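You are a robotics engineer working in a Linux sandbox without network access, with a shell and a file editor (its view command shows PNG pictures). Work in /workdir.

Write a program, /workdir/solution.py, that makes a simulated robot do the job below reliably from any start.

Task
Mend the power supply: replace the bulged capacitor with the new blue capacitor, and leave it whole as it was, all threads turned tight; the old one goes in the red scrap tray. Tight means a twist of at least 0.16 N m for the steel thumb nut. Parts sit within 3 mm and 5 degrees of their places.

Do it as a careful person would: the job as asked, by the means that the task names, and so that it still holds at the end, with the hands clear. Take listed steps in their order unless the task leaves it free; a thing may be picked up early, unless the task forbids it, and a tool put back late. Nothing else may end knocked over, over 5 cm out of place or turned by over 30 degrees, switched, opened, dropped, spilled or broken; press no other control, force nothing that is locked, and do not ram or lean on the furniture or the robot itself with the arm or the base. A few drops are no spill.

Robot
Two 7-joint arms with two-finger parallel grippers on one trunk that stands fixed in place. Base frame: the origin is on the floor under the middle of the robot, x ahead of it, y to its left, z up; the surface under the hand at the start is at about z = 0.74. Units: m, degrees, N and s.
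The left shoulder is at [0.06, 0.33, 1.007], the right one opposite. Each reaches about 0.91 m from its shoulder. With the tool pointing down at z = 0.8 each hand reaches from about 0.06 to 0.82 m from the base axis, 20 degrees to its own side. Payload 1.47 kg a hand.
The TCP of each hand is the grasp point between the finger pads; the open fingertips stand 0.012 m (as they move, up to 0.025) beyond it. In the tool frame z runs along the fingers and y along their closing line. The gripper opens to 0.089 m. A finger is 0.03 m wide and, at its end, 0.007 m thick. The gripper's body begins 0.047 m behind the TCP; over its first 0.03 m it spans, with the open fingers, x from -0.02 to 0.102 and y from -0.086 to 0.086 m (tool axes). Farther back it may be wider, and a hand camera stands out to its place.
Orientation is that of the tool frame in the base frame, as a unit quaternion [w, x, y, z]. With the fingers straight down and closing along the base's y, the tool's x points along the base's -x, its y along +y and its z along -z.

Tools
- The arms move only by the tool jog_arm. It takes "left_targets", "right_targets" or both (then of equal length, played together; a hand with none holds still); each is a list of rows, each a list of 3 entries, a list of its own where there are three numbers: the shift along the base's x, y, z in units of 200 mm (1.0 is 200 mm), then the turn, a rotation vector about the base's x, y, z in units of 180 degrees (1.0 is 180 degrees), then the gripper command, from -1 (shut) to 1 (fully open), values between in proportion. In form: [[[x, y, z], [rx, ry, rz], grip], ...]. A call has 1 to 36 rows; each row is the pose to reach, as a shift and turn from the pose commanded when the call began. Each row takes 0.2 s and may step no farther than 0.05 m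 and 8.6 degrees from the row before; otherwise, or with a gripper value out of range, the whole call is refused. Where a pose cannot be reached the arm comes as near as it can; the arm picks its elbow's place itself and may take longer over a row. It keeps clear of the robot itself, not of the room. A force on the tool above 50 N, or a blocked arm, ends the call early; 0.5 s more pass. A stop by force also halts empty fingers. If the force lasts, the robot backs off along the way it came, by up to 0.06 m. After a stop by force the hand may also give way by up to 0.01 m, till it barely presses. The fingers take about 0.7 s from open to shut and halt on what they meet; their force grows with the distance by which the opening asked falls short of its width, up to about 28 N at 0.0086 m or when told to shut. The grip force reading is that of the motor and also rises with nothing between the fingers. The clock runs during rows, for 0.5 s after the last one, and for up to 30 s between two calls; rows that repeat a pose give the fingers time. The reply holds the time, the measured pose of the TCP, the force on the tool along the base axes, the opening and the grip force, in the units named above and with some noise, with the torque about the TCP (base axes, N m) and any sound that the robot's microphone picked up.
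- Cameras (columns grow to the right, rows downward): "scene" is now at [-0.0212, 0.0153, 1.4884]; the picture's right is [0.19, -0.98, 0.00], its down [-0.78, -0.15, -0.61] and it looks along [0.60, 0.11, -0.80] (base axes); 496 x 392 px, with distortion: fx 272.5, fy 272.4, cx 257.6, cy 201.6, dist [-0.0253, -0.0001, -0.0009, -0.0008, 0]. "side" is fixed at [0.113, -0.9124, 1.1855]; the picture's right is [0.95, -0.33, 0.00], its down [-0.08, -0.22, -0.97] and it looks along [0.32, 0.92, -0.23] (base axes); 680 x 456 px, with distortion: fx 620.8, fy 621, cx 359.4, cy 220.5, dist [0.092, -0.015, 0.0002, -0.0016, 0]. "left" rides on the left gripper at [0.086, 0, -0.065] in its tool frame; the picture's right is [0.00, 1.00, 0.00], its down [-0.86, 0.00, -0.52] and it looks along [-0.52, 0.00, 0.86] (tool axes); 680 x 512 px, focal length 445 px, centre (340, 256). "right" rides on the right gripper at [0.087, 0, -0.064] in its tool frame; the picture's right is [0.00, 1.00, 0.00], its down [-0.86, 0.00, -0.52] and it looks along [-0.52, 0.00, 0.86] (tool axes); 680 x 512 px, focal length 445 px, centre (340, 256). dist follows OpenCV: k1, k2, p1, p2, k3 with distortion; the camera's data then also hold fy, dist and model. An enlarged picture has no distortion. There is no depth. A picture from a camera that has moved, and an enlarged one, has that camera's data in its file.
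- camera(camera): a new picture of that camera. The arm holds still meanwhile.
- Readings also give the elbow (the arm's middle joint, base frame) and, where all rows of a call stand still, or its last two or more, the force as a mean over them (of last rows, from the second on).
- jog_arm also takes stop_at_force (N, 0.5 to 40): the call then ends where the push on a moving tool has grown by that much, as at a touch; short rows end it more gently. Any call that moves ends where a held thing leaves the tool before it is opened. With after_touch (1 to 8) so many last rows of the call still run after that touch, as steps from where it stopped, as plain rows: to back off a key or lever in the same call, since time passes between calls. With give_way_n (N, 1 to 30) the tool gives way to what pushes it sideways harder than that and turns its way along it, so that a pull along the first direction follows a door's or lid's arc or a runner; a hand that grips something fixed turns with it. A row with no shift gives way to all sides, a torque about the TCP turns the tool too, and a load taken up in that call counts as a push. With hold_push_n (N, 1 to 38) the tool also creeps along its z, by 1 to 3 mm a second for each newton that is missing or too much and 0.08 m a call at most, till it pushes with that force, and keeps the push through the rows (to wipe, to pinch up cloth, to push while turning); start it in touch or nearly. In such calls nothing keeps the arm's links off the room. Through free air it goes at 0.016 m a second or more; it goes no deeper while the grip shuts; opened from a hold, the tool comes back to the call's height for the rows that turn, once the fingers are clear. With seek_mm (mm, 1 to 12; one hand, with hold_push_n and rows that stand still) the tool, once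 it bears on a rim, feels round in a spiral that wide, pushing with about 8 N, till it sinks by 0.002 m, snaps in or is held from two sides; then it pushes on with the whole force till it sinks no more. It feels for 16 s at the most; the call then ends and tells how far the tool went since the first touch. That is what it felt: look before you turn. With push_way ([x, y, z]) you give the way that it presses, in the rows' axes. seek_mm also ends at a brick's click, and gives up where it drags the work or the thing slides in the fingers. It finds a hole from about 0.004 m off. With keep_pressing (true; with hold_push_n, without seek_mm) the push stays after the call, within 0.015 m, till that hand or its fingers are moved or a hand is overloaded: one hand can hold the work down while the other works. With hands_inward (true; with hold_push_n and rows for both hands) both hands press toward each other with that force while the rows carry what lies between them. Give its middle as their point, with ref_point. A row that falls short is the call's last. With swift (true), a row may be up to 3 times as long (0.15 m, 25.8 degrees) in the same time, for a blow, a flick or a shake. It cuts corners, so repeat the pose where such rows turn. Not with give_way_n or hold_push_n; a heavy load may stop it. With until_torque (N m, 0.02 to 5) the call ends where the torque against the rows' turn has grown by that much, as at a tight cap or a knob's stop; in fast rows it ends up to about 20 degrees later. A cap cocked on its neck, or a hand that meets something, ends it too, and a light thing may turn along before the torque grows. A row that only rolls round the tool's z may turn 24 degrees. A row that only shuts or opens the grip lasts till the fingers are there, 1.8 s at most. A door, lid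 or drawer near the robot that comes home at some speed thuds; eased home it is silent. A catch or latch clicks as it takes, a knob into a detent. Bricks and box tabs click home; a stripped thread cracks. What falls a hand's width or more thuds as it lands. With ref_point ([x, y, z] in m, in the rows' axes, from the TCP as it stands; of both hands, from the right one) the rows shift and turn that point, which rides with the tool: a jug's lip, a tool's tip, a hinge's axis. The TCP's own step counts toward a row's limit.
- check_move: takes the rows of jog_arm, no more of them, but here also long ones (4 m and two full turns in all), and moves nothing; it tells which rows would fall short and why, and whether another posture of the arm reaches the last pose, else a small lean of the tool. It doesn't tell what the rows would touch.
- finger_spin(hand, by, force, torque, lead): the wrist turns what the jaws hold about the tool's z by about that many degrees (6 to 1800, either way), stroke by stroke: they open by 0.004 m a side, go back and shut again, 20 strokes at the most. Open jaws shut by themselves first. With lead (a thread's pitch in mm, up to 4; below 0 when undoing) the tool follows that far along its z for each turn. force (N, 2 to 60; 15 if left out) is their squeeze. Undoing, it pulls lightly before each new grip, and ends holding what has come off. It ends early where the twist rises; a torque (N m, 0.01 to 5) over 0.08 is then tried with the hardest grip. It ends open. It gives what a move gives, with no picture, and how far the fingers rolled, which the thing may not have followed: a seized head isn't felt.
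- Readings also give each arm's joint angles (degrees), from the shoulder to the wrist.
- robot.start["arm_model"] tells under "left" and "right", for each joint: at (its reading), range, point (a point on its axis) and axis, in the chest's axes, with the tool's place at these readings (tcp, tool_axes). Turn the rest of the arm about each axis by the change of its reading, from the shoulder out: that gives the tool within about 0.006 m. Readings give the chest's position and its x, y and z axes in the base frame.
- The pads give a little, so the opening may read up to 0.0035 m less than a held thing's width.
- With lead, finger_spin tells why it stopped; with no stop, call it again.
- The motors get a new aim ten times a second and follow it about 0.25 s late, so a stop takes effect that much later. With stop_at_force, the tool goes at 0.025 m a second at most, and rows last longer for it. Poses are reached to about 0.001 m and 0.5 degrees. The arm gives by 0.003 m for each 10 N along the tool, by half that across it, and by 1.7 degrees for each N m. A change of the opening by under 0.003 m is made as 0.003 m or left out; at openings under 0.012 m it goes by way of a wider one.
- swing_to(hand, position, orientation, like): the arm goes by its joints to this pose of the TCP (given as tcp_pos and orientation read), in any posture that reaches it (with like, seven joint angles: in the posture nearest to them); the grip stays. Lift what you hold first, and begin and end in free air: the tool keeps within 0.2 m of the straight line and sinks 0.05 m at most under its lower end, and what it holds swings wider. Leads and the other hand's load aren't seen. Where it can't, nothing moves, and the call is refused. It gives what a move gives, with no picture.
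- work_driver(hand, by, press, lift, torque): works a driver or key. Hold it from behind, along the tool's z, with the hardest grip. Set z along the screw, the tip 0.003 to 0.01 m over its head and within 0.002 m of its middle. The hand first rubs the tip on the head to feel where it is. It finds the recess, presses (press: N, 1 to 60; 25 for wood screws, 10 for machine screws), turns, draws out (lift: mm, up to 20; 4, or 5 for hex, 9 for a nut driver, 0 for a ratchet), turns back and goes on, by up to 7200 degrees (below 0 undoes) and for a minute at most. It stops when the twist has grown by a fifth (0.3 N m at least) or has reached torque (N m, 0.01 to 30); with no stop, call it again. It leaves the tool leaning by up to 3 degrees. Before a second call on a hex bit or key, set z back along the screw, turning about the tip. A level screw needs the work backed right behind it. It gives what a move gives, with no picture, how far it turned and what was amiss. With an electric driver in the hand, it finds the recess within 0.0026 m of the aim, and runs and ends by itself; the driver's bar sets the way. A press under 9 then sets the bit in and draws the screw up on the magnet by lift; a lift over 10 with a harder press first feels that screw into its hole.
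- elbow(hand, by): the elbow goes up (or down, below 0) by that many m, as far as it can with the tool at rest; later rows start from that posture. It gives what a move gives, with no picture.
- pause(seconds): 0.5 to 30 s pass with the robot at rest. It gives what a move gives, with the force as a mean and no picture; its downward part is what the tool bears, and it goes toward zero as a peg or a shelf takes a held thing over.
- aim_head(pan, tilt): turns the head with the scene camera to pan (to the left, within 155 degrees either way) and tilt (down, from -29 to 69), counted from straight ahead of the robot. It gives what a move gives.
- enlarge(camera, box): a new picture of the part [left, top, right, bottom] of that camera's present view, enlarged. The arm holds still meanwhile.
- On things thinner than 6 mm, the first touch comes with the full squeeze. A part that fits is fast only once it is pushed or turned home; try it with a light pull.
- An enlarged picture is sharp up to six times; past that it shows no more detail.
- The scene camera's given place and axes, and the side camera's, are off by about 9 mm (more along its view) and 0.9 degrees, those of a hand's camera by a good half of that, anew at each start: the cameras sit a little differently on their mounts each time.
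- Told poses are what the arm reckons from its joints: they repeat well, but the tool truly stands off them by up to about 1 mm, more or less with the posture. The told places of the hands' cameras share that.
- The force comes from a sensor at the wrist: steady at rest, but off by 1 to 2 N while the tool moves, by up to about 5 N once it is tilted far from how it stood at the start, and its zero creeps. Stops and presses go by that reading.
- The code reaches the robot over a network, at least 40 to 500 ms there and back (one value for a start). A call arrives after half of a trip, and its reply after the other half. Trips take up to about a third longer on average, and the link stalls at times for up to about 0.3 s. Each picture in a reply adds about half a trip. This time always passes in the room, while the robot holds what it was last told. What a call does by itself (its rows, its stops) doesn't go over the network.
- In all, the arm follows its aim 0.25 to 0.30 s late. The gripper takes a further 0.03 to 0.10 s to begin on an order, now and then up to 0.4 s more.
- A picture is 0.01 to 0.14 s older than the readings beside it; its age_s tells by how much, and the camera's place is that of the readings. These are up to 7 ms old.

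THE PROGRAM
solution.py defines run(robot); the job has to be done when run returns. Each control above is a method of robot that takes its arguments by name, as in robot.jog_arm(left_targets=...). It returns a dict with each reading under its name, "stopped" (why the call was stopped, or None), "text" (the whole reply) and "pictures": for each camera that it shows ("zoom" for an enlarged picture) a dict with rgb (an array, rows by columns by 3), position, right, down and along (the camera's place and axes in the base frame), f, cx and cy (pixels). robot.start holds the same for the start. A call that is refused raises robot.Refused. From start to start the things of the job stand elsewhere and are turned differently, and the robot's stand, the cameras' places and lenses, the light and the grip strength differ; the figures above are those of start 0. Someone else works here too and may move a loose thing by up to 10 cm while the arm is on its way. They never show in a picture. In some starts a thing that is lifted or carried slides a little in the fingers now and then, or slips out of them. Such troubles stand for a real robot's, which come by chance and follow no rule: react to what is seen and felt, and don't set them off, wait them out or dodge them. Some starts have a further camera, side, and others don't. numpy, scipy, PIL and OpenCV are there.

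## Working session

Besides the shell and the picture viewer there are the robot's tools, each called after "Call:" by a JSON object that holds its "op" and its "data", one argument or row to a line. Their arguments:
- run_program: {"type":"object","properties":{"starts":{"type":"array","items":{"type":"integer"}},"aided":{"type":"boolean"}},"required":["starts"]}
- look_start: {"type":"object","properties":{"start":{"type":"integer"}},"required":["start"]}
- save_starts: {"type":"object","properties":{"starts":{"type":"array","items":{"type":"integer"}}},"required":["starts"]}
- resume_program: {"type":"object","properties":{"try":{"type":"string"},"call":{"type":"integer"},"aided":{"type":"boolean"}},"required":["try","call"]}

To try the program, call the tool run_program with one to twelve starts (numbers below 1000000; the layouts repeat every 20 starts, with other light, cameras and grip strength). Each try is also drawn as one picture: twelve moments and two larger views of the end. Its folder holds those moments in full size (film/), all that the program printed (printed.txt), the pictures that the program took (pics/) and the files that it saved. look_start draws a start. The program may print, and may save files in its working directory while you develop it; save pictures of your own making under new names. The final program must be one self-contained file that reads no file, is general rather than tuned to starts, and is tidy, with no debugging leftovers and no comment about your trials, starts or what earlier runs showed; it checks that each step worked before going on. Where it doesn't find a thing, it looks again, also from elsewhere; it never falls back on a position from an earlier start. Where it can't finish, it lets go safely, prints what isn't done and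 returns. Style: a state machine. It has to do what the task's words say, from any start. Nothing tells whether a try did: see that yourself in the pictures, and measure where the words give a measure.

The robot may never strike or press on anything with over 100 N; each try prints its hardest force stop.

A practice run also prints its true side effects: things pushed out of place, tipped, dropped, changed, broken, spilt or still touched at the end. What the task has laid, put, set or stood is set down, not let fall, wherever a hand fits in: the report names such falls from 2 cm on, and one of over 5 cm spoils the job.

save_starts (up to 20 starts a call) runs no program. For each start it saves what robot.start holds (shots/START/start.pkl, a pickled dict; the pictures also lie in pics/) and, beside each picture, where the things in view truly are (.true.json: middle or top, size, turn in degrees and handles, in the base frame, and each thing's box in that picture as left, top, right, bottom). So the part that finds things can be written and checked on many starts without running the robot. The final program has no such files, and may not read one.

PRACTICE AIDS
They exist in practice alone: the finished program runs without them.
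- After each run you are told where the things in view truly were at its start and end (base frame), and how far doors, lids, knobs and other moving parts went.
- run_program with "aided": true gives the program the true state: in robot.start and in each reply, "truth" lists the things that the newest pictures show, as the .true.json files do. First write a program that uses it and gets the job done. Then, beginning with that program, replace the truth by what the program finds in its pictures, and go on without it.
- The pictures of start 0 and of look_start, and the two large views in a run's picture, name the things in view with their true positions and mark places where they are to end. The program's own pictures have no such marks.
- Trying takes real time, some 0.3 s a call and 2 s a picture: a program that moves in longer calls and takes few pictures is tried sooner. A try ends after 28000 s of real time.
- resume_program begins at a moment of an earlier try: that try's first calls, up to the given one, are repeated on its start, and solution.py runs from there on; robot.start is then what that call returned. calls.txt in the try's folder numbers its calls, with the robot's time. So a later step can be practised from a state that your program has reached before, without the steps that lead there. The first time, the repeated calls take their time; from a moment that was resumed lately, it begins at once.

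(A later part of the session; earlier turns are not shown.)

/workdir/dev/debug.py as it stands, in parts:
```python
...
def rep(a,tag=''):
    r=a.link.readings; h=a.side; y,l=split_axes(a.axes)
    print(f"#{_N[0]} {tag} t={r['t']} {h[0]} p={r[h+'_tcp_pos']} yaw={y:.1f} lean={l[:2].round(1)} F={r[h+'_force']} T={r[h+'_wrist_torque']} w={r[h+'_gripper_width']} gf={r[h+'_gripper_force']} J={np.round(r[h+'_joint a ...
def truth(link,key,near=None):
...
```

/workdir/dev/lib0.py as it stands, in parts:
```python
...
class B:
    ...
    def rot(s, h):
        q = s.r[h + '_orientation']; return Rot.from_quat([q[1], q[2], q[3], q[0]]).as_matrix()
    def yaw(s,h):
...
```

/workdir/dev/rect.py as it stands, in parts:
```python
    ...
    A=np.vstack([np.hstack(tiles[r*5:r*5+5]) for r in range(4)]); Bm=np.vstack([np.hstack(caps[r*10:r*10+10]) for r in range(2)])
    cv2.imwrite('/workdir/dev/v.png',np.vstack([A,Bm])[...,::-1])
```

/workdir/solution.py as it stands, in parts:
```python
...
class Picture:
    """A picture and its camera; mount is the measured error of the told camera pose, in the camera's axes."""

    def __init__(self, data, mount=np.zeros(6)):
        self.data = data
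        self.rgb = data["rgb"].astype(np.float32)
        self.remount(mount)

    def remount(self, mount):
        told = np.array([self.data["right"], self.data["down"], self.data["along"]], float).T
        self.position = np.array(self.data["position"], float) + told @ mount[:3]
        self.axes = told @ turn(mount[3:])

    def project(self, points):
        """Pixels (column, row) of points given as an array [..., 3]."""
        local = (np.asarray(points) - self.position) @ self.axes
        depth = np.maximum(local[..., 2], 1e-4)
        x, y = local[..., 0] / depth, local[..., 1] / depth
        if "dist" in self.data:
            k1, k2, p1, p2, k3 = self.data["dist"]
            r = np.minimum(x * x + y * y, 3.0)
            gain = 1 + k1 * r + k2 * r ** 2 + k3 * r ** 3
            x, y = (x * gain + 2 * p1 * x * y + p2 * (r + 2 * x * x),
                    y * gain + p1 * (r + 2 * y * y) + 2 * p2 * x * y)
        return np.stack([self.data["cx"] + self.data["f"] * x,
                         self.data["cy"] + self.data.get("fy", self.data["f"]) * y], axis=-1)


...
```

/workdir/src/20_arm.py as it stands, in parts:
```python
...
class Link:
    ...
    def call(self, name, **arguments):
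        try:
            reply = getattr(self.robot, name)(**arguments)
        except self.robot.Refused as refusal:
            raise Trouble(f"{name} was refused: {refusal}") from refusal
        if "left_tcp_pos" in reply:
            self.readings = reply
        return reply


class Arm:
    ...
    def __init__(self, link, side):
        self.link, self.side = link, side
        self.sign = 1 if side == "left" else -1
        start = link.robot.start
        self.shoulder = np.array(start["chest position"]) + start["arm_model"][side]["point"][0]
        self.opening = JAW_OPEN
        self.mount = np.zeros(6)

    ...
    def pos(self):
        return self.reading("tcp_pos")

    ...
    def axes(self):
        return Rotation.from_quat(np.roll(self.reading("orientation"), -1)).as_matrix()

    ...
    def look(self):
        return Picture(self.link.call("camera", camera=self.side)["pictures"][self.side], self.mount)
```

```bash
cd /workdir && cat > src/10_head.py <<'EOF'
"""Replace the bulged capacitor of the power supply and close the supply up again.

Lengths are in m, angles in degrees, places in the robot's base frame. The sizes below describe the parts
and the gripper; where things stand is always taken from the cameras.
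"""
import itertools
import math
from dataclasses import dataclass

import cv2
import numpy as np
from scipy import ndimage
from scipy.optimize import least_squares
from scipy.spatial.transform import Rotation

BENCH_Z = 0.74
DECK_Z = BENCH_Z + 0.051
CAP_TOP_Z = BENCH_Z + 0.098
STUD_TIP_Z = BENCH_Z + 0.120
NUT_TOP_Z = BENCH_Z + 0.125
STUD_SPAN, SOCKET_PITCH, HOLE_RADIUS = 0.164, 0.046, 0.004
CAP_RADIUS, CAP_LENGTH, CAP_DISC_RADIUS = 0.0135, 0.054, 0.0103
PLUG_RADIUS, PLUG_LENGTH = 0.0065, 0.010
NUT_RADIUS, NUT_HEIGHT, NUT_BORE_RADIUS, THREAD_PITCH = 0.012, 0.014, 0.003, 0.001
TIGHT = 0.16

JAW_OPEN = 0.0888
UP = np.array([0.0, 0.0, 1.0])


class Trouble(Exception):
    """A step did not work; the state machine decides what follows."""


# ---------------------------------------------------------------- geometry

def heading(angle):
    return np.array([math.cos(math.radians(angle)), math.sin(math.radians(angle)), 0.0])


def bearing(vector):
    return math.degrees(math.atan2(vector[1], vector[0]))


def wrap(angle, period=360.0):
    return (angle + period / 2) % period - period / 2


def turn(vector):
    """Rotation matrix of a rotation vector given in degrees."""
    return Rotation.from_rotvec(np.asarray(vector, float), degrees=True).as_matrix()


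def turn_between(start, end):
    """Rotation vector in degrees that takes one set of axes to another."""
    return Rotation.from_matrix(end @ start.T).as_rotvec(degrees=True)


def at_height(point, z):
    return np.array([point[0], point[1], z])


def flat_distance(a, b):
    return math.hypot(a[0] - b[0], a[1] - b[1])


@dataclass(frozen=True, eq=False)
class Pose:
    """A frame: its origin and its axes as columns."""
    pos: np.ndarray
    axes: np.ndarray

    @staticmethod
    def level(pos, yaw=0.0):
        return Pose(np.asarray(pos, float), turn(UP * yaw))

    @property
    def yaw(self):
        return bearing(self.axes[:, 0])

    def outer(self, points):
        """Points given in this frame, in the base frame."""
        return np.asarray(points, float) @ self.axes.T + self.pos

    def inner(self, points):
        """Points given in the base frame, in this frame."""
        return (np.asarray(points, float) - self.pos) @ self.axes

    def __matmul__(self, other):
        return Pose(self.outer(other.pos), self.axes @ other.axes)

    def inverse(self):
        return Pose(self.inner(np.zeros(3)), self.axes.T)

    def moved(self, shift=(0, 0, 0), rotation=(0, 0, 0)):
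        return Pose(self.pos + shift, turn(rotation) @ self.axes)

    def at(self, z):
        return Pose(at_height(self.pos, z), self.axes)


def tool_axes(yaw, pitch=0.0):
    """Fingers down with the camera behind them as seen along yaw; pitch lifts the camera."""
    return turn(UP * yaw) @ turn([0, pitch, 0]) @ np.diag([-1.0, 1.0, -1.0])


def split_axes(axes):
    """Split a tool orientation into a yaw and the lean (a level rotation vector) that follows it."""
    normal = np.cross(-UP, axes[:, 2])
    lean = normal / max(np.linalg.norm(normal), 1e-9) * math.degrees(math.acos(np.clip(-axes[2, 2], -1, 1)))
    return bearing(-(turn(-lean) @ axes)[:, 0]), lean


def circle(radius, z=0.0, x=0.0, count=32):
    angles = np.linspace(0, 2 * math.pi, count, endpoint=False)
    return np.stack([x + radius * np.cos(angles), radius * np.sin(angles), np.full(count, z)], axis=1)


def oblong(length, width, z=0.0):
    return np.array([[length, width, 0], [-length, width, 0], [-length, -width, 0], [length, -width, 0]]) / 2 + UP * z


def lattice(xs, ys, zs):
    return np.array(list(itertools.product(xs, ys, zs)), float)


def tip_length(width):
    """How far the fingertips stand beyond the TCP at this opening."""
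    return math.sqrt(0.055 ** 2 - (width / 2 - 0.009) ** 2) - 0.0299


def finger_points(width, side):
    """Outline of one finger and its links in the tool frame, from the tip back."""
    gap, tip = width / 2, tip_length(width)
    finger = [(0.015, gap + depth, tip - back) for back, thick in ((0, 0.007), (0.01, 0.013), (0.026, 0.013), (0.042, 0.015))
              for depth in (0, thick)]
    links = [(0.011, gap + 0.015 + t * (min(0.036, 0.071 - gap)), (tip - 0.040) * (1 - t) - 0.048 * t) for t in (0.3, 0.65, 1)]
    return np.array([(x * across, side * y, z) for x, y, z in finger + links for across in (-1, 0, 1)])


def hand_points(width):
    """Points on the surface of the whole hand in the tool frame: fingers, body, wrist and camera."""
    return np.vstack([finger_points(width, 1), finger_points(width, -1),
                      lattice((-0.026, 0, 0.026), np.linspace(-0.052, 0.052, 5), (-0.047,)),
                      lattice((-0.038, 0.038), np.linspace(-0.052, 0.052, 5), (-0.08, -0.115, -0.15)),
                      lattice((-0.057,), (-0.017, 0.017), (-0.084, -0.12)),
                      lattice((0.05, 0.08, 0.109), (-0.022, 0, 0.022), (-0.064, -0.10)),
                      lattice((-0.05, 0.05), (-0.05, 0.05), (-0.19, -0.24, -0.29))])
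EOF
cat > src/30_picture.py <<'EOF'


# ---------------------------------------------------------------- pictures

def paint(hue, spread, saturation):
    """Make a test that rates pixels from 0 to 1 for having this colour."""
    def rate(rgb):
        hsv = cv2.cvtColor(np.ascontiguousarray(rgb, np.float32) / 255, cv2.COLOR_RGB2HSV)
        near = 1 - (np.abs(wrap(hsv[..., 0] - hue)) - spread) / 6
        return np.clip(np.minimum(near, (hsv[..., 1] - saturation) / 0.08), 0, 1)
    return rate


GREEN, RED, BLUE = paint(147, 30, 0.18), paint(6, 12, 0.42), paint(229, 11, 0.42)
WOOD, BROWN, YELLOW = paint(35, 12, 0.28), paint(24, 16, 0.33), paint(47, 10, 0.55)


@dataclass(eq=False)
class Shape:
    """How a thing looks: convex solids and flat rims about the middle of its top, its colour, its symmetry."""
    solids: list
    rims: list
    colour: object = None
    period: float = 0.0

    def silhouettes(self, pose, eye):
        """For each solid, the corners on its outline as seen from eye."""
        return [solid[cv2.convexHull(np.float32(cast(pose.outer(solid), eye, pose.pos[2]) - pose.pos[:2]),
                                     returnPoints=False)[:, 0]] for solid in self.solids]

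    def edges(self, pose, eye, spacing):
        """Points on the edges that show from eye, in the thing's frame, and their normals as cast on its level."""
        outlines = self.silhouettes(pose, eye)
        hulls = [np.float32(cast(pose.outer(line), eye, pose.pos[2]) - pose.pos[:2]) for line in outlines]
        points, onward = [], []
        for index, line in enumerate(outlines + (self.rims if pose.inner(eye)[2] > 0 else [])):
            others = [hull for other, hull in enumerate(hulls) if index < len(hulls) and other != index]
            for a, b in zip(line, np.roll(line, -1, axis=0)):
                count = math.ceil(np.linalg.norm(b - a) / spacing)
                middle = cast(pose.outer((a + b) / 2), eye, pose.pos[2]) - pose.pos[:2]
                if all(cv2.pointPolygonTest(hull, tuple(middle), False) < 0 for hull in others):
                    points += [a + (b - a) * (i + 0.5) / count for i in range(count)]
                    onward += [(b - a) / np.linalg.norm(b - a) * 1e-4] * count
        points = np.array(points)
        along = cast(pose.outer(points + onward), eye, pose.pos[2]) - cast(pose.outer(points), eye, pose.pos[2])
        return points, along[:, ::-1] * [1, -1] / np.maximum(np.linalg.norm(along, axis=1, keepdims=True), 1e-12)


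def cast(points, eye, z):
    """Where the lines of sight from eye through the points meet the level z."""
    rays = np.asarray(points) - eye
    return eye[:2] + rays[..., :2] * ((z - eye[2]) / np.minimum(rays[..., 2:], -1e-3))


@dataclass
class Sighting:
    pose: Pose
    support: float
    seen: float


class Picture:
    """A picture and its camera; mount is the measured error of the told camera pose, in the camera's axes."""

    def __init__(self, data, mount=np.zeros(6), blinds=()):
        self.data = data
        self.rgb = cv2.GaussianBlur(data["rgb"].astype(np.float32), (0, 0), 0.8)
        self.remount(mount)
        self.clear = np.pad(np.ones(np.array(self.rgb.shape[:2]) - 6, np.float32), 3)
        for blind in blinds:
            cv2.fillConvexPoly(self.clear, cv2.convexHull(np.int32(self.project(blind).clip(-9999, 9999))), 0)
        self.clear = cv2.erode(self.clear, np.ones((7, 7)))

    def remount(self, mount):
        told = np.array([self.data["right"], self.data["down"], self.data["along"]], float).T
        self.eye = np.array(self.data["position"], float) + told @ mount[:3]
        self.axes = told @ turn(mount[3:])

    def project(self, points):
        """Pixels (column, row) of points given as an array [..., 3]."""
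        local = (np.asarray(points) - self.eye) @ self.axes
        depth = np.maximum(local[..., 2], 1e-4)
        x, y = local[..., 0] / depth, local[..., 1] / depth
        if "dist" in self.data:
            k1, k2, p1, p2, k3 = self.data["dist"]
            r = np.minimum(x * x + y * y, 3.0)
            gain = 1 + k1 * r + k2 * r ** 2 + k3 * r ** 3
            x, y = (x * gain + 2 * p1 * x * y + p2 * (r + 2 * x * x),
                    y * gain + p1 * (r + 2 * y * y) + 2 * p2 * x * y)
        return np.stack([self.data["cx"] + self.data["f"] * x,
                         self.data["cy"] + self.data.get("fy", self.data["f"]) * y], axis=-1)

    def grain(self, points):
        """The size of a pixel at the points."""
        return np.maximum((np.asarray(points) - self.eye) @ self.axes[:, 2], 0.02) / self.data["f"]

    def sample(self, points, blur=0.0):
        """Colours at a two-dimensional array of points, and whether each of them is in plain view."""
        pixels = np.float32(self.project(points).clip(-9999, 9999))
        rgb = cv2.GaussianBlur(self.rgb, (0, 0), blur) if blur > 0.5 else self.rgb
        return (cv2.remap(rgb, pixels, None, cv2.INTER_LINEAR, borderMode=cv2.BORDER_REPLICATE),
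                cv2.remap(self.clear, pixels, None, cv2.INTER_NEAREST))

    def plan(self, frame, half, pitch):
        """The picture laid on a frame's plane, 2 * half + 1 cells square, with x along the columns."""
        steps = np.arange(-half, half + 1) * pitch
        cells = np.stack([*np.meshgrid(steps, steps), np.zeros((len(steps), len(steps)))], axis=-1)
        return self.sample(frame.outer(cells), 0.4 * pitch / self.grain(frame.pos))

    def scan(self, shape, guess, radius, swing, allowed=None):
        """The pose within radius and swing of the guess whose outline and colour match the picture best."""
        size = max(np.linalg.norm(solid, axis=1).max() for solid in shape.solids)
        pitch = max(min(size / 24, 0.002), radius / 200, 0.7 * self.grain(guess.pos))
        arm, reach = math.ceil(1.25 * size / pitch) + 4, math.ceil(radius / pitch)
        rgb, clear = self.plan(Pose.level(guess.pos), arm + reach, pitch)
        dx, dy = (ndimage.gaussian_filter(np.sqrt(rgb), (1, 1, 0), order=order) for order in ((0, 1, 0), (1, 0, 0)))
        weight = cv2.erode(clear, np.ones((3, 3))) / ((dx * dx + dy * dy).sum(2) + 0.01)
        tint = (shape.colour(rgb) - 0.3) * clear if shape.colour else 0 * clear
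        field = np.float32(np.stack([(dx * dx - dy * dy).sum(2) * weight, 2 * (dx * dy).sum(2) * weight, tint], axis=-1))
        offsets = np.stack(np.meshgrid(*[np.arange(-reach, reach + 1) * pitch] * 2, [0.0]), axis=-1)[:, :, 0]
        barred = np.linalg.norm(offsets, axis=-1) > radius + pitch
        if allowed:
            barred |= ~allowed(guess.pos + offsets)
        swing, best = min(swing, shape.period / 2), (-math.inf, guess)
        for yaw in np.linspace(-swing, swing, 2 * math.ceil(math.radians(swing) * size / pitch / 2) + 1):
            pose = guess.moved(rotation=UP * yaw)
            score = np.where(barred, -9, cv2.matchTemplate(field, self.stencil(shape, pose, arm, pitch), cv2.TM_CCORR))
            cell = np.unravel_index(score.argmax(), score.shape)
            best = max(best, (score[cell], pose.moved(offsets[cell])), key=lambda entry: entry[0])
        return best[1]

    def stencil(self, shape, pose, arm, pitch):
        """What scan expects of a pose: the direction of its edges, and its colour inside them but not around."""
        def cells(points):
            flat = cast(pose.outer(points), self.eye, pose.pos[2]) - pose.pos[:2]
            return np.int32(np.round(flat / pitch + arm))

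        stencil = np.zeros((2 * arm + 1, 2 * arm + 1, 3), np.float32)
        points, normals = shape.edges(pose, self.eye, pitch)
        (columns, rows), (nx, ny) = cells(points).clip(0, 2 * arm).T, normals.T
        np.add.at(stencil[..., :2], (rows, columns), np.stack([nx * nx - ny * ny, 2 * nx * ny], axis=1) / len(points))
        inside = np.zeros(stencil.shape[:2], np.uint8)
        cv2.fillConvexPoly(inside, cells(shape.silhouettes(pose, self.eye)[0]), 1)
        around = cv2.dilate(inside, np.ones((9, 9))) - inside
        stencil[..., 2] = inside / inside.sum() - 0.5 * around / max(around.sum(), 1)
        return stencil

    def fit(self, shape, pose, reaches=(5, 3, 2), free_height=False):
        """Draw a pose onto the nearest edges; reaches are the half widths of the search in pixels."""
        size = max(np.linalg.norm(solid, axis=1).max() for solid in shape.solids)
        for reach in reaches:
            level = pose.pos[2]
            points, normals = shape.edges(pose, self.eye, min(size / 16, 0.002))
            flat = cast(pose.outer(points), self.eye, level)
            spots, across = np.insert(flat, 2, level, axis=1), np.insert(normals, 2, 0, axis=1)
            grain = self.grain(spots)[:, None]
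            steps = np.arange(-reach - 1, reach + 1.1, 0.5)
            lines = spots[:, None] + (steps * grain)[..., None] * across[:, None]
            along = np.cross(across, UP)[:, None] * grain[..., None]
            samples = [self.sample(lines + along * side) for side in (-1.5, 0, 1.5)]
            profile, seen = sum(rgb for rgb, _ in samples) / 3, samples[1][1].min(axis=1) > 0
            contrast = np.linalg.norm(profile[:, 2:] - profile[:, :-2], axis=2)
            peak = 1 + (contrast * np.exp(-(steps[1:-1] / reach) ** 2 / 2))[:, 1:-1].argmax(axis=1)
            before, top, after = (contrast[np.arange(len(peak)), peak + side] for side in (-1, 0, 1))
            offset = steps[1:-1][peak] + 0.25 * np.clip((before - after) / np.minimum(before - 2 * top + after, -1e-6), -2, 2)
            weight = seen * np.clip(top / 8, 0, 1)

            def shifted(change):
                return pose.moved([change[0] / 1000, change[1] / 1000, change[2] / 1000 * free_height],
                                  UP * change[3] * (shape.period > 0))

            def misfit(change):
                gone = ((cast(shifted(change).outer(points), self.eye, level) - flat) * normals).sum(axis=1)
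                return np.concatenate([weight * (gone / grain[:, 0] - offset), 0.05 * change])

            change = least_squares(misfit, np.zeros(4), loss="cauchy", f_scale=reach / 4, max_nfev=12).x
            pose, left = shifted(change), misfit(change)[:-4] / np.maximum(weight, 1e-6)
        return Sighting(pose, float((np.abs(left) < 1.2)[seen] @ weight[seen] / max(seen.sum(), 1)), float(seen.mean()))

    def share(self, colour, pose, points):
        """How much of what shows of these points of a frame has the colour."""
        rgb, clear = self.sample(pose.outer(points)[None])
        return float((colour(rgb) * clear).sum() / max(clear.sum(), 1))
EOF
cat > src/35_shapes.py <<'EOF'


def slab(length, width, height, colour=None, holes=(), period=180):
    top = oblong(length, width)
    return Shape([np.vstack([top, top - UP * height])], [top, *holes], colour, period)


STUD_HOLES = [circle(HOLE_RADIUS, x=side * STUD_SPAN / 2, count=24) for side in (-1, 1)]
COVER = slab(0.2, 0.056, 0.06, GREEN, STUD_HOLES)
STRIP = slab(0.19, 0.047, 0.004, RED, STUD_HOLES)
BAR = slab(0.184, 0.028, 0.006, None, STUD_HOLES)
TRAY = slab(0.13, 0.1, 0.028, RED)
BLOCK = slab(0.07, 0.07, 0.018, WOOD, [circle(0.007)], period=90)
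NUT = Shape([np.vstack([circle(NUT_RADIUS), circle(NUT_RADIUS, -NUT_HEIGHT)])],
            [circle(NUT_RADIUS), circle(NUT_BORE_RADIUS)])
CAP_SOLIDS = [np.vstack([circle(CAP_DISC_RADIUS + 0.0015), circle(CAP_RADIUS, -0.002), circle(CAP_RADIUS, PLUG_LENGTH - CAP_LENGTH)]),
              np.vstack([circle(PLUG_RADIUS, PLUG_LENGTH - CAP_LENGTH), circle(PLUG_RADIUS, -CAP_LENGTH)])]
LYING_CAP = Shape(CAP_SOLIDS, [], BLUE, 360)
EOF
cat > dev/off.py <<'EOF'
# offline helpers
import sys,glob,json,pickle,os,time
import numpy as np, cv2
_src=''.join(open(f).read() for f in sorted(glob.glob('/workdir/src/[0-9]*.py')))
exec(compile(_src,'sol','exec'),globals())
np.set_printoptions(precision=4,suppress=True,linewidth=170)
def recs(run):
    R=[]
    with open(f'{run}/rec.pkl','rb') as f:
        while True:
            try: R.append(pickle.load(f))
            except EOFError: break
    return R
def pics(run):
    "list of (call number, camera, data, reply)"
    out=[]; last=None
    for i,(n,kw,r) in enumerate(recs(run)):
        if 'left_tcp_pos' in r: last=r
        for c,p in r['pictures'].items():
            f=glob.glob(f'{run}/pics/{i+1:03d}_{c}.png')
            if f:
                p=dict(p); p['rgb']=cv2.imread(f[0])[...,::-1]; out.append((i+1,c,p,dict(last,truth=r.get('truth'))))
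    return out
def toolpose(r,side): return Pose(np.array(r[side+'_tcp_pos']),Rotation.from_quat(np.roll(r[side+'_orientation'],-1)).as_matrix())
def mkpic(c,p,r,mount=np.zeros(6)):
    if c in('left','right'):
        T=toolpose(r,c); w=r[c+'_gripper_width']
        return Picture(p,mount,[T.outer(finger_points(w,s)) for s in(1,-1)])
    return Picture(p,mount)
def draw(pic,items,crop=None,scale=1,text=''):
    im=np.ascontiguousarray(pic.data['rgb']).copy()
    im=(im*(0.6+0.4*pic.clear[...,None])).astype(np.uint8)
    o=np.zeros(2)
    if crop is not None:
        c=pic.project(crop[0]); h=crop[1]; o=np.round(c-h)
        im=cv2.warpAffine(im,np.float32([[1,0,-o[0]],[0,1,-o[1]]]),(2*h,2*h))
    im=cv2.resize(im,None,fx=scale,fy=scale,interpolation=cv2.INTER_CUBIC)
    for sh,pose in items:
        pts,_=sh.edges(pose,pic.eye,0.002)
        for u,v in (pic.project(pose.outer(pts))-o+0.5)*scale-0.5:
            if abs(u)<5000 and abs(v)<5000: cv2.circle(im,(int(u*16),int(v*16)),12,(255,0,255),-1,cv2.LINE_AA,4)
    cv2.putText(im,text,(2,12),0,0.42,(0,0,0),3); cv2.putText(im,text,(2,12),0,0.42,(255,255,0),1)
    return im
def sheet(ims,cols,out='/workdir/dev/v.png'):
    h=max(i.shape[0] for i in ims); w=max(i.shape[1] for i in ims); rows=(len(ims)+cols-1)//cols
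    S=np.zeros((rows*h,cols*w,3),np.uint8)
    for k,i in enumerate(ims): S[k//cols*h:k//cols*h+i.shape[0],k%cols*w:k%cols*w+i.shape[1]]=i
    cv2.imwrite(out,S[...,::-1])
def tr(r,key): return [x for x in (r.get('truth') or []) if key in x['name'] and 'centre' in x]
EOF
mv src/20_arm.py src/old_arm.txt
cat > dev/t1.py <<'EOF'
from off import *
ims=[]
for s in (2,9,17,19,15,8):
    for n,c,p,r in pics(f'/workdir/runs/013_start{s}'):
        if c=='scene': continue
        pic=mkpic(c,p,r); T=toolpose(r,c)
        N=tr(r,'nut'); 
        if not N: continue
        N=min(N,key=lambda t:flat_distance(t['centre'],T.pos))
        if flat_distance(N['centre'],T.pos)>0.01: continue
        t0=time.time()
        g=Pose.level(at_height(N['centre'],NUT_TOP_Z))
        a=pic.scan(NUT,g,0.03,0); t1=time.time(); f=pic.fit(NUT,a,free_height=True)
        print(s,n,c,(a.pos-g.pos)*1000,(f.pose.pos-g.pos)*1000,round(f.support,2),round(f.seen,2),round(t1-t0,2),round(time.time()-t1,2))
        if c=='left' or s in(19,):ims.append(draw(pic,[(NUT,f.pose)],(f.pose.pos,64),2,f'{s} {n} {f.support:.2f}'))
sheet(ims,7)
EOF
cd dev && python3 t1.py
```

```text
2 9 left [-5.3781 29.9635  0.    ] [-5.7379 30.1712  0.1556] 0.28 1.0 0.02 0.04
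2 11 left [ 0.7683 -0.7683  0.    ] [ 3.0118 -1.8353  3.9617] 0.84 1.0 0.01 0.02
2 34 right [6.1464 4.6098 0.    ] [6.4781 3.1395 2.4829] 0.87 1.0 0.01 0.02
9 9 left [-2.3049 29.9635  0.    ] [-2.5116 27.7675 -2.8875] 0.24 1.0 0.01 0.03
9 11 left [3.0732 4.6098 0.    ] [3.9621 3.5101 2.5523] 0.82 1.0 0.02 0.02
9 13 left [1.5366 0.     0.    ] [-0.0334 -1.2516  3.3454] 0.81 1.0 0.01 0.02
9 32 right [28.4269 10.7561  0.    ] [25.3869  9.8347 -5.747 ] 0.34 1.0 0.01 0.03
17 11 left [-6.1464  3.8415  0.    ] [-5.9314  3.4625  0.5565] 0.85 1.0 0.02 0.02
17 13 left [6.1464 4.6098 0.    ] [5.4601 3.0535 2.6035] 0.84 1.0 0.01 0.02
17 15 left [-23.8172  -1.5366   0.    ] [-25.2038  -2.7864   2.0035] 0.24 1.0 0.01 0.03
17 32 right [19.9757 22.2806  0.    ] [18.8085 21.2529 -1.9058] 0.16 1.0 0.01 0.03
17 34 right [  7.683  -23.0489   0.    ] [  6.3116 -18.7573  -7.3764] 0.22 1.0 0.01 0.03
17 36 right [ 19.2074 -12.2927   0.    ] [ 19.8077  -6.1636 -15.2392] 0.27 1.0 0.01 0.03
19 9 left [ 0.     30.7318  0.    ] [ 0.6009 27.3803 -6.0685] 0.22 1.0 0.01 0.03
19 11 left [ 1.5366 -6.1464  0.    ] [-5.0386 -3.7779 -8.2625] 0.81 1.0 0.01 0.02
19 13 left [-3.0732  3.0732  0.    ] [-0.3643  6.44   -5.6266] 0.78 1.0 0.01 0.02
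19 32 right [22.2806 16.1342  0.    ] [20.3036 14.7953 -4.4381] 0.2 1.0 0.01 0.03
19 34 right [  0.7683 -23.0489   0.    ] [  0.7508 -21.754   -0.0334] 0.24 1.0 0.01 0.03
19 36 right [19.9757  8.4512  0.    ] [19.6909  5.9877  3.2264] 0.3 1.0 0.01 0.02
15 9 left [-3.8415 27.6586  0.    ] [-4.4065 26.0949 -1.7498] 0.21 1.0 0.01 0.03
15 11 left [ 1.5366 -0.7683  0.    ] [ 1.2782 -1.0483  0.2856] 0.83 1.0 0.01 0.02
15 13 left [0. 0. 0.] [ 0.6493 -0.289   0.5737] 0.8 1.0 0.01 0.02
15 30 right [23.8172 15.3659  0.    ] [20.991  14.3503 -5.203 ] 0.25 1.0 0.01 0.03
15 32 right [  1.5366 -23.0489   0.    ] [  0.8592 -21.7993  -0.2103] 0.33 1.0 0.01 0.03
15 34 right [ 3.8415 25.3537  0.    ] [ 4.1245 27.2744 -1.6772] 0.33 1.0 0.01 0.02
8 9 left [26.8903 -2.3049  0.    ] [25.3763  0.1783  4.0606] 0.22 1.0 0.02 0.03
8 11 left [3.8415 2.3049 0.    ] [5.2218 0.8316 2.8189] 0.84 1.0 0.01 0.02
8 13 left [-0.7683 -3.8415  0.    ] [-1.8489 -4.956   2.7924] 0.81 1.0 0.01 0.02
8 32 right [-2.3049  5.3781  0.    ] [-7.6267  4.0648 -6.8635] 0.37 1.0 0.01 0.03
```

View /workdir/dev/v.png

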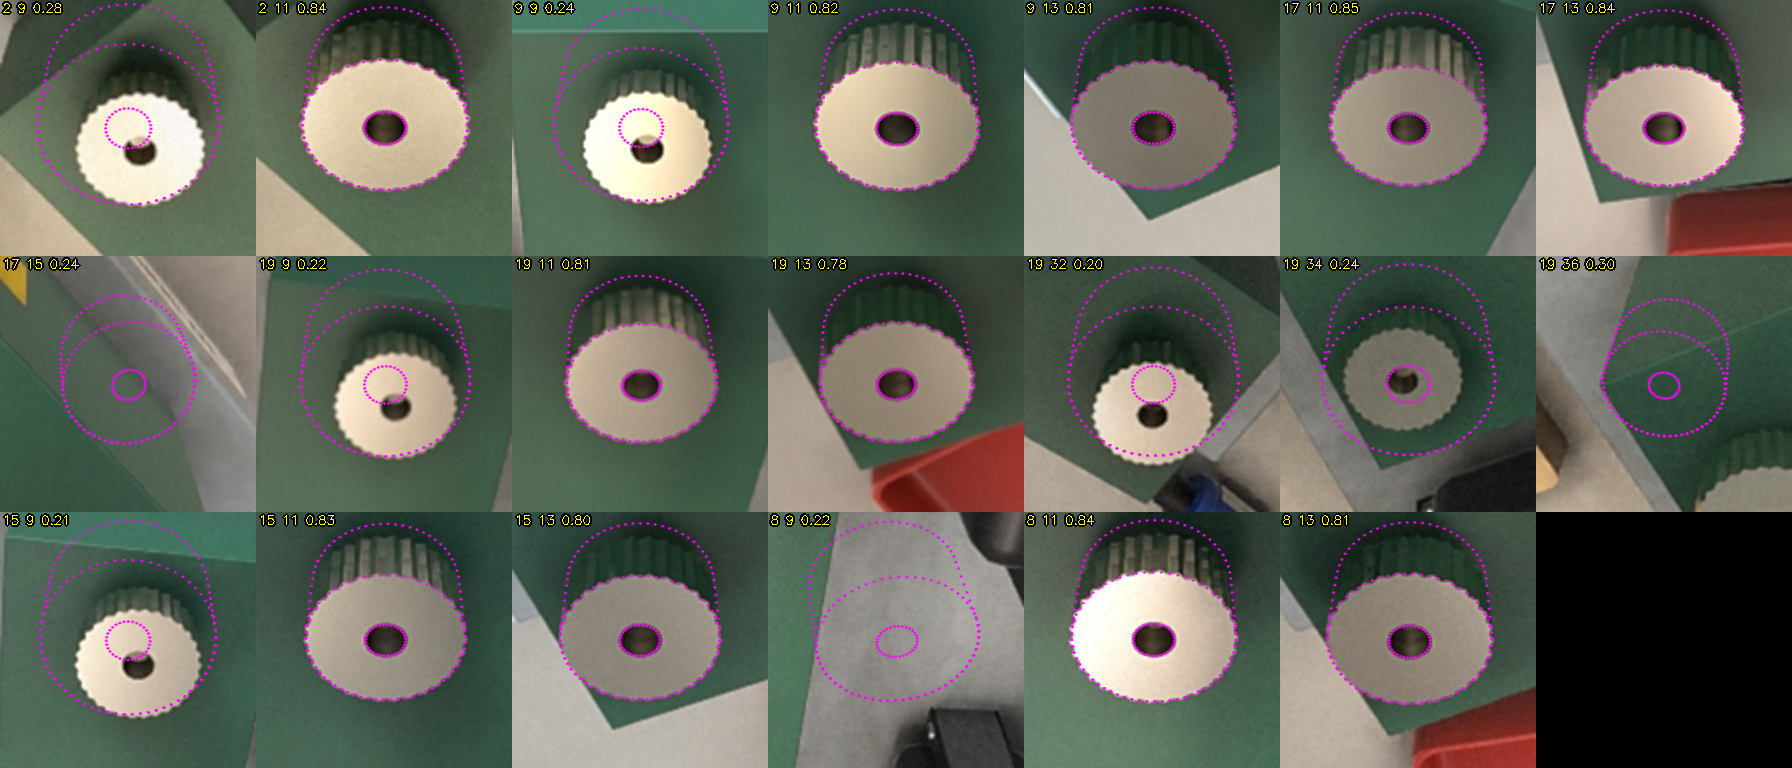

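```bash
cd /workdir && head -14 runs/013_start2/calls.txt | cut -c1-150; cat runs/013_start2/pics/006_left.json; python3 - <<'EOF'
import re
s=open('/workdir/dev/off.py').read()
s=s.replace("""    out=[]; last=None
""","""    out=[]; last=None
    files=[f for f in sorted(glob.glob(f'{run}/pics/*.png')) if not os.path.basename(f).startswith('000')]
""").replace("""            f=glob.glob(f'{run}/pics/{i+1:03d}_{c}.png')
""","""            f=files[len(out):len(out)+1]; assert not f or f[0].endswith(c+'.png')
""")
open('/workdir/dev/off.py','w').write(s)
EOF
cd dev && python3 t1.py
```

```text
1 3.4 s jog_arm
2 6.8 s jog_arm
3 7.2 s camera
4 10.9 s jog_arm
5 11.3 s camera
6 14.0 s jog_arm
7 14.4 s camera
8 16.1 s jog_arm
9 16.5 s camera
10 19.1 s jog_arm
11 19.5 s camera
12 22.3 s jog_arm
13 22.7 s camera
14 24.5 s jog_arm
{"position": [0.6793, 0.0663, 1.0136], "right": [-0.3907, -0.9206, 0.0007], "down": [-0.7862, 0.334, 0.5199], "along": [-0.4788, 0.2025, -0.8543], "f": 445.0, "cx": 340.0, "cy": 256.0, "age_s": 0.024}2 5 left [ 0.7683 -0.7683  0.    ] [ 1.2689 -0.2877  2.5523] 0.8 1.0 0.02 0.02
2 7 left [-1.5366  3.0732  0.    ] [-1.4368  3.9875  3.5503] 0.88 1.0 0.01 0.02
2 9 left [-0.7683  1.5366  0.    ] [-1.288   3.9089  3.4911] 0.83 1.0 0.02 0.02
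2 11 left [-0.7683  0.      0.    ] [ 0.8515 -0.4436  2.7404] 0.8 1.0 0.01 0.02
2 13 left [-2.3049  0.7683  0.    ] [-3.6864 -0.7927  3.1548] 0.8 1.0 0.02 0.02
2 15 left [-3.0732  0.      0.    ] [-3.9223 -0.8403  2.9049] 0.84 1.0 0.01 0.02
2 24 right [-6.9147  0.      0.    ] [-5.3231  2.2924  2.6753] 0.85 1.0 0.01 0.02
2 26 right [ 1.5366 -7.683   0.    ] [ 0.878  -7.4556  2.0823] 0.86 1.0 0.01 0.02
2 28 right [ 3.8415 -8.4512  0.    ] [ 0.7767 -7.4558  3.079 ] 0.85 1.0 0.02 0.02
2 30 right [-8.4512  0.      0.    ] [-5.4702  2.5013  3.4609] 0.83 1.0 0.01 0.02
2 32 right [6.1464 5.3781 0.    ] [6.2558 2.7415 3.1191] 0.83 1.0 0.01 0.02
2 34 right [6.1464 3.8415 0.    ] [6.2855 2.4924 2.8723] 0.78 1.0 0.01 0.02
9 5 left [2.3049 2.3049 0.    ] [3.5045 2.3091 2.0334] 0.77 1.0 0.01 0.02
9 7 left [-3.0732  0.7683  0.    ] [-2.8692  2.1812  3.5703] 0.82 1.0 0.01 0.02
9 9 left [-3.0732 -0.7683  0.    ] [-2.8437  1.7399  3.5329] 0.82 1.0 0.01 0.02
9 11 left [1.5366 3.0732 0.    ] [3.467  2.7034 2.752 ] 0.82 1.0 0.01 0.02
9 13 left [ 3.0732 -2.3049  0.    ] [ 1.4223 -3.6341  2.9737] 0.78 1.0 0.01 0.02
9 15 left [ 2.3049 -3.0732  0.    ] [ 1.0857 -3.5568  2.8727] 0.78 1.0 0.01 0.02
9 26 right [ 2.3049 -2.3049  0.    ] [-2.0413 -4.2406 -7.8617] 0.86 1.0 0.01 0.02
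9 28 right [0.     2.3049 0.    ] [ 3.532   0.0706 -8.1692] 0.84 1.0 0.01 0.02
9 30 right [-0.7683  3.0732  0.    ] [ 3.6864  0.0085 -7.1346] 0.85 1.0 0.01 0.02
9 32 right [ 3.0732 -0.7683  0.    ] [-2.3219 -4.1941 -7.6053] 0.86 1.0 0.01 0.02
9 34 right [-3.0732 -2.3049  0.    ] [-2.7721  3.4922 -7.6603] 0.85 1.0 0.01 0.02
9 36 right [-3.0732 -1.5366  0.    ] [-2.7431  3.4635 -9.1477] 0.82 1.0 0.01 0.02
17 5 left [-4.6098  3.0732  0.    ] [-4.5611  2.8918  1.5647] 0.83 1.0 0.01 0.02
17 7 left [ 2.3049 -7.683   0.    ] [ 1.2998 -6.2989  0.9233] 0.87 1.0 0.01 0.02
17 9 left [ 2.3049 -8.4512  0.    ] [ 1.0888 -6.4257  1.3016] 0.85 1.0 0.01 0.02
17 11 left [-5.3781  3.0732  0.    ] [-4.523   2.9088  2.1649] 0.85 1.0 0.01 0.02
17 13 left [6.1464 4.6098 0.    ] [6.1601 3.8311 1.2664] 0.83 1.0 0.01 0.02
17 15 left [6.1464 3.8415 0.    ] [6.1795 3.8945 1.7116] 0.77 1.0 0.01 0.02
17 26 right [-3.8415  2.3049  0.    ] [-3.8482  2.2652  1.5706] 0.83 1.0 0.01 0.02
17 28 right [-0.7683 -3.8415  0.    ] [-1.1586 -3.5628  1.9726] 0.82 1.0 0.01 0.02
17 30 right [ 0.     -3.8415  0.    ] [-1.0574 -3.7346  2.1628] 0.82 1.0 0.01 0.02
17 32 right [-4.6098  1.5366  0.    ] [-3.8742  2.5481  2.0129] 0.77 1.0 0.01 0.02
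17 34 right [2.3049 4.6098 0.    ] [3.0787 1.868  2.336 ] 0.84 1.0 0.02 0.03
17 36 right [2.3049 4.6098 0.    ] [2.7016 1.8421 2.2935] 0.81 1.0 0.01 0.02
19 5 left [ 0.     -5.3781  0.    ] [-3.7867 -3.8209 -6.7473] 0.83 1.0 0.01 0.02
19 7 left [6.9147 2.3049 0.    ] [ 7.4221 -1.3492 -6.2076] 0.82 1.0 0.01 0.02
19 9 left [6.1464 3.0732 0.    ] [ 7.1959 -2.433  -6.7466] 0.82 1.0 0.01 0.02
19 11 left [ 0.7683 -5.3781  0.    ] [-4.0863 -3.5879 -6.4865] 0.78 1.0 0.01 0.02
19 13 left [-3.0732  3.8415  0.    ] [ 0.7121  7.3089 -6.6497] 0.74 1.0 0.01 0.02
19 15 left [-3.0732  3.8415  0.    ] [ 0.2923  6.9014 -6.8522] 0.81 1.0 0.01 0.02
19 26 right [-4.6098 -0.7683  0.    ] [-7.2126 -2.9155 -5.2101] 0.83 1.0 0.01 0.02
19 28 right [ 2.3049 -1.5366  0.    ] [ 5.4065 -3.1081 -5.1971] 0.83 1.0 0.01 0.02
19 30 right [ 1.5366 -1.5366  0.    ] [ 4.983  -3.2679 -4.1423] 0.79 1.0 0.01 0.03
19 32 right [-3.0732 -0.7683  0.    ] [-6.6054 -2.935  -4.1638] 0.88 1.0 0.01 0.02
19 34 right [-0.7683  3.0732  0.    ] [-1.0034  7.4511 -4.879 ] 0.8 1.0 0.01 0.02
19 36 right [0.     4.6098 0.    ] [-0.3954  7.4577 -4.576 ] 0.82 1.0 0.01 0.02
15 5 left [0.7683 0.     0.    ] [ 0.4603  0.1944 -0.0821] 0.83 1.0 0.01 0.02
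15 7 left [-0.7683 -0.7683  0.    ] [-0.2769 -0.2788  0.7094] 0.85 1.0 0.01 0.02
15 9 left [ 0.     -0.7683  0.    ] [ 0.3028 -0.7347  0.2986] 0.83 1.0 0.01 0.02
15 11 left [0. 0. 0.] [0.5926 0.1661 0.834 ] 0.8 1.0 0.01 0.02
15 13 left [ 0.7683 -0.7683  0.    ] [ 0.4687 -0.458   0.5499] 0.76 1.0 0.01 0.02
15 15 left [ 0.7683 -1.5366  0.    ] [ 0.8597 -0.8999  0.0251] 0.82 1.0 0.01 0.02
15 24 right [-4.6098  3.0732  0.    ] [-7.856   0.9307 -6.9447] 0.85 1.0 0.01 0.02
15 26 right [ 0.7683 -2.3049  0.    ] [ 4.6306 -6.0363 -7.7756] 0.84 1.0 0.01 0.02
15 28 right [ 0.     -2.3049  0.    ] [ 4.3358 -6.1803 -6.6494] 0.79 1.0 0.01 0.02
15 30 right [-3.0732  3.8415  0.    ] [-8.5179  1.0968 -6.9548] 0.86 1.0 0.01 0.02
15 32 right [3.0732 3.0732 0.    ] [ 3.77    8.7599 -7.29  ] 0.85 1.0 0.01 0.02
15 34 right [3.8415 3.8415 0.    ] [ 3.7857  8.4821 -7.7998] 0.84 1.0 0.01 0.02
8 5 left [5.3781 1.5366 0.    ] [6.104  1.4529 1.7542] 0.83 1.0 0.01 0.02
8 7 left [-3.0732  3.8415  0.    ] [-2.2815  5.5688  2.5385] 0.81 1.0 0.01 0.02
8 9 left [-3.0732  3.0732  0.    ] [-2.1087  4.9635  2.3155] 0.85 1.0 0.01 0.02
8 11 left [4.6098 2.3049 0.    ] [5.9571 1.5158 2.3429] 0.81 1.0 0.02 0.03
8 13 left [ 0.7683 -2.3049  0.    ] [-0.82   -3.3279  2.121 ] 0.84 1.0 0.02 0.02
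8 15 left [-0.7683 -3.8415  0.    ] [-0.76   -3.7791  1.0557] 0.86 1.0 0.01 0.02
8 26 right [2.3049 3.0732 0.    ] [4.4588 3.9517 4.7854] 0.84 1.0 0.01 0.02
8 28 right [-3.8415  0.7683  0.    ] [-5.2666  1.3612  3.4961] 0.76 1.0 0.01 0.02
8 30 right [-2.3049 -0.7683  0.    ] [-4.8661  0.7563  3.4844] 0.77 1.0 0.01 0.03
8 32 right [0.7683 3.0732 0.    ] [4.0048 4.2411 4.845 ] 0.86 1.0 0.01 0.03
8 34 right [ 1.5366 -1.5366  0.    ] [ 1.4475 -4.7634  3.7566] 0.8 1.0 0.01 0.02
8 36 right [ 0.7683 -3.8415  0.    ] [ 1.2886 -5.0831  3.0206] 0.85 1.0 0.01 0.02
```

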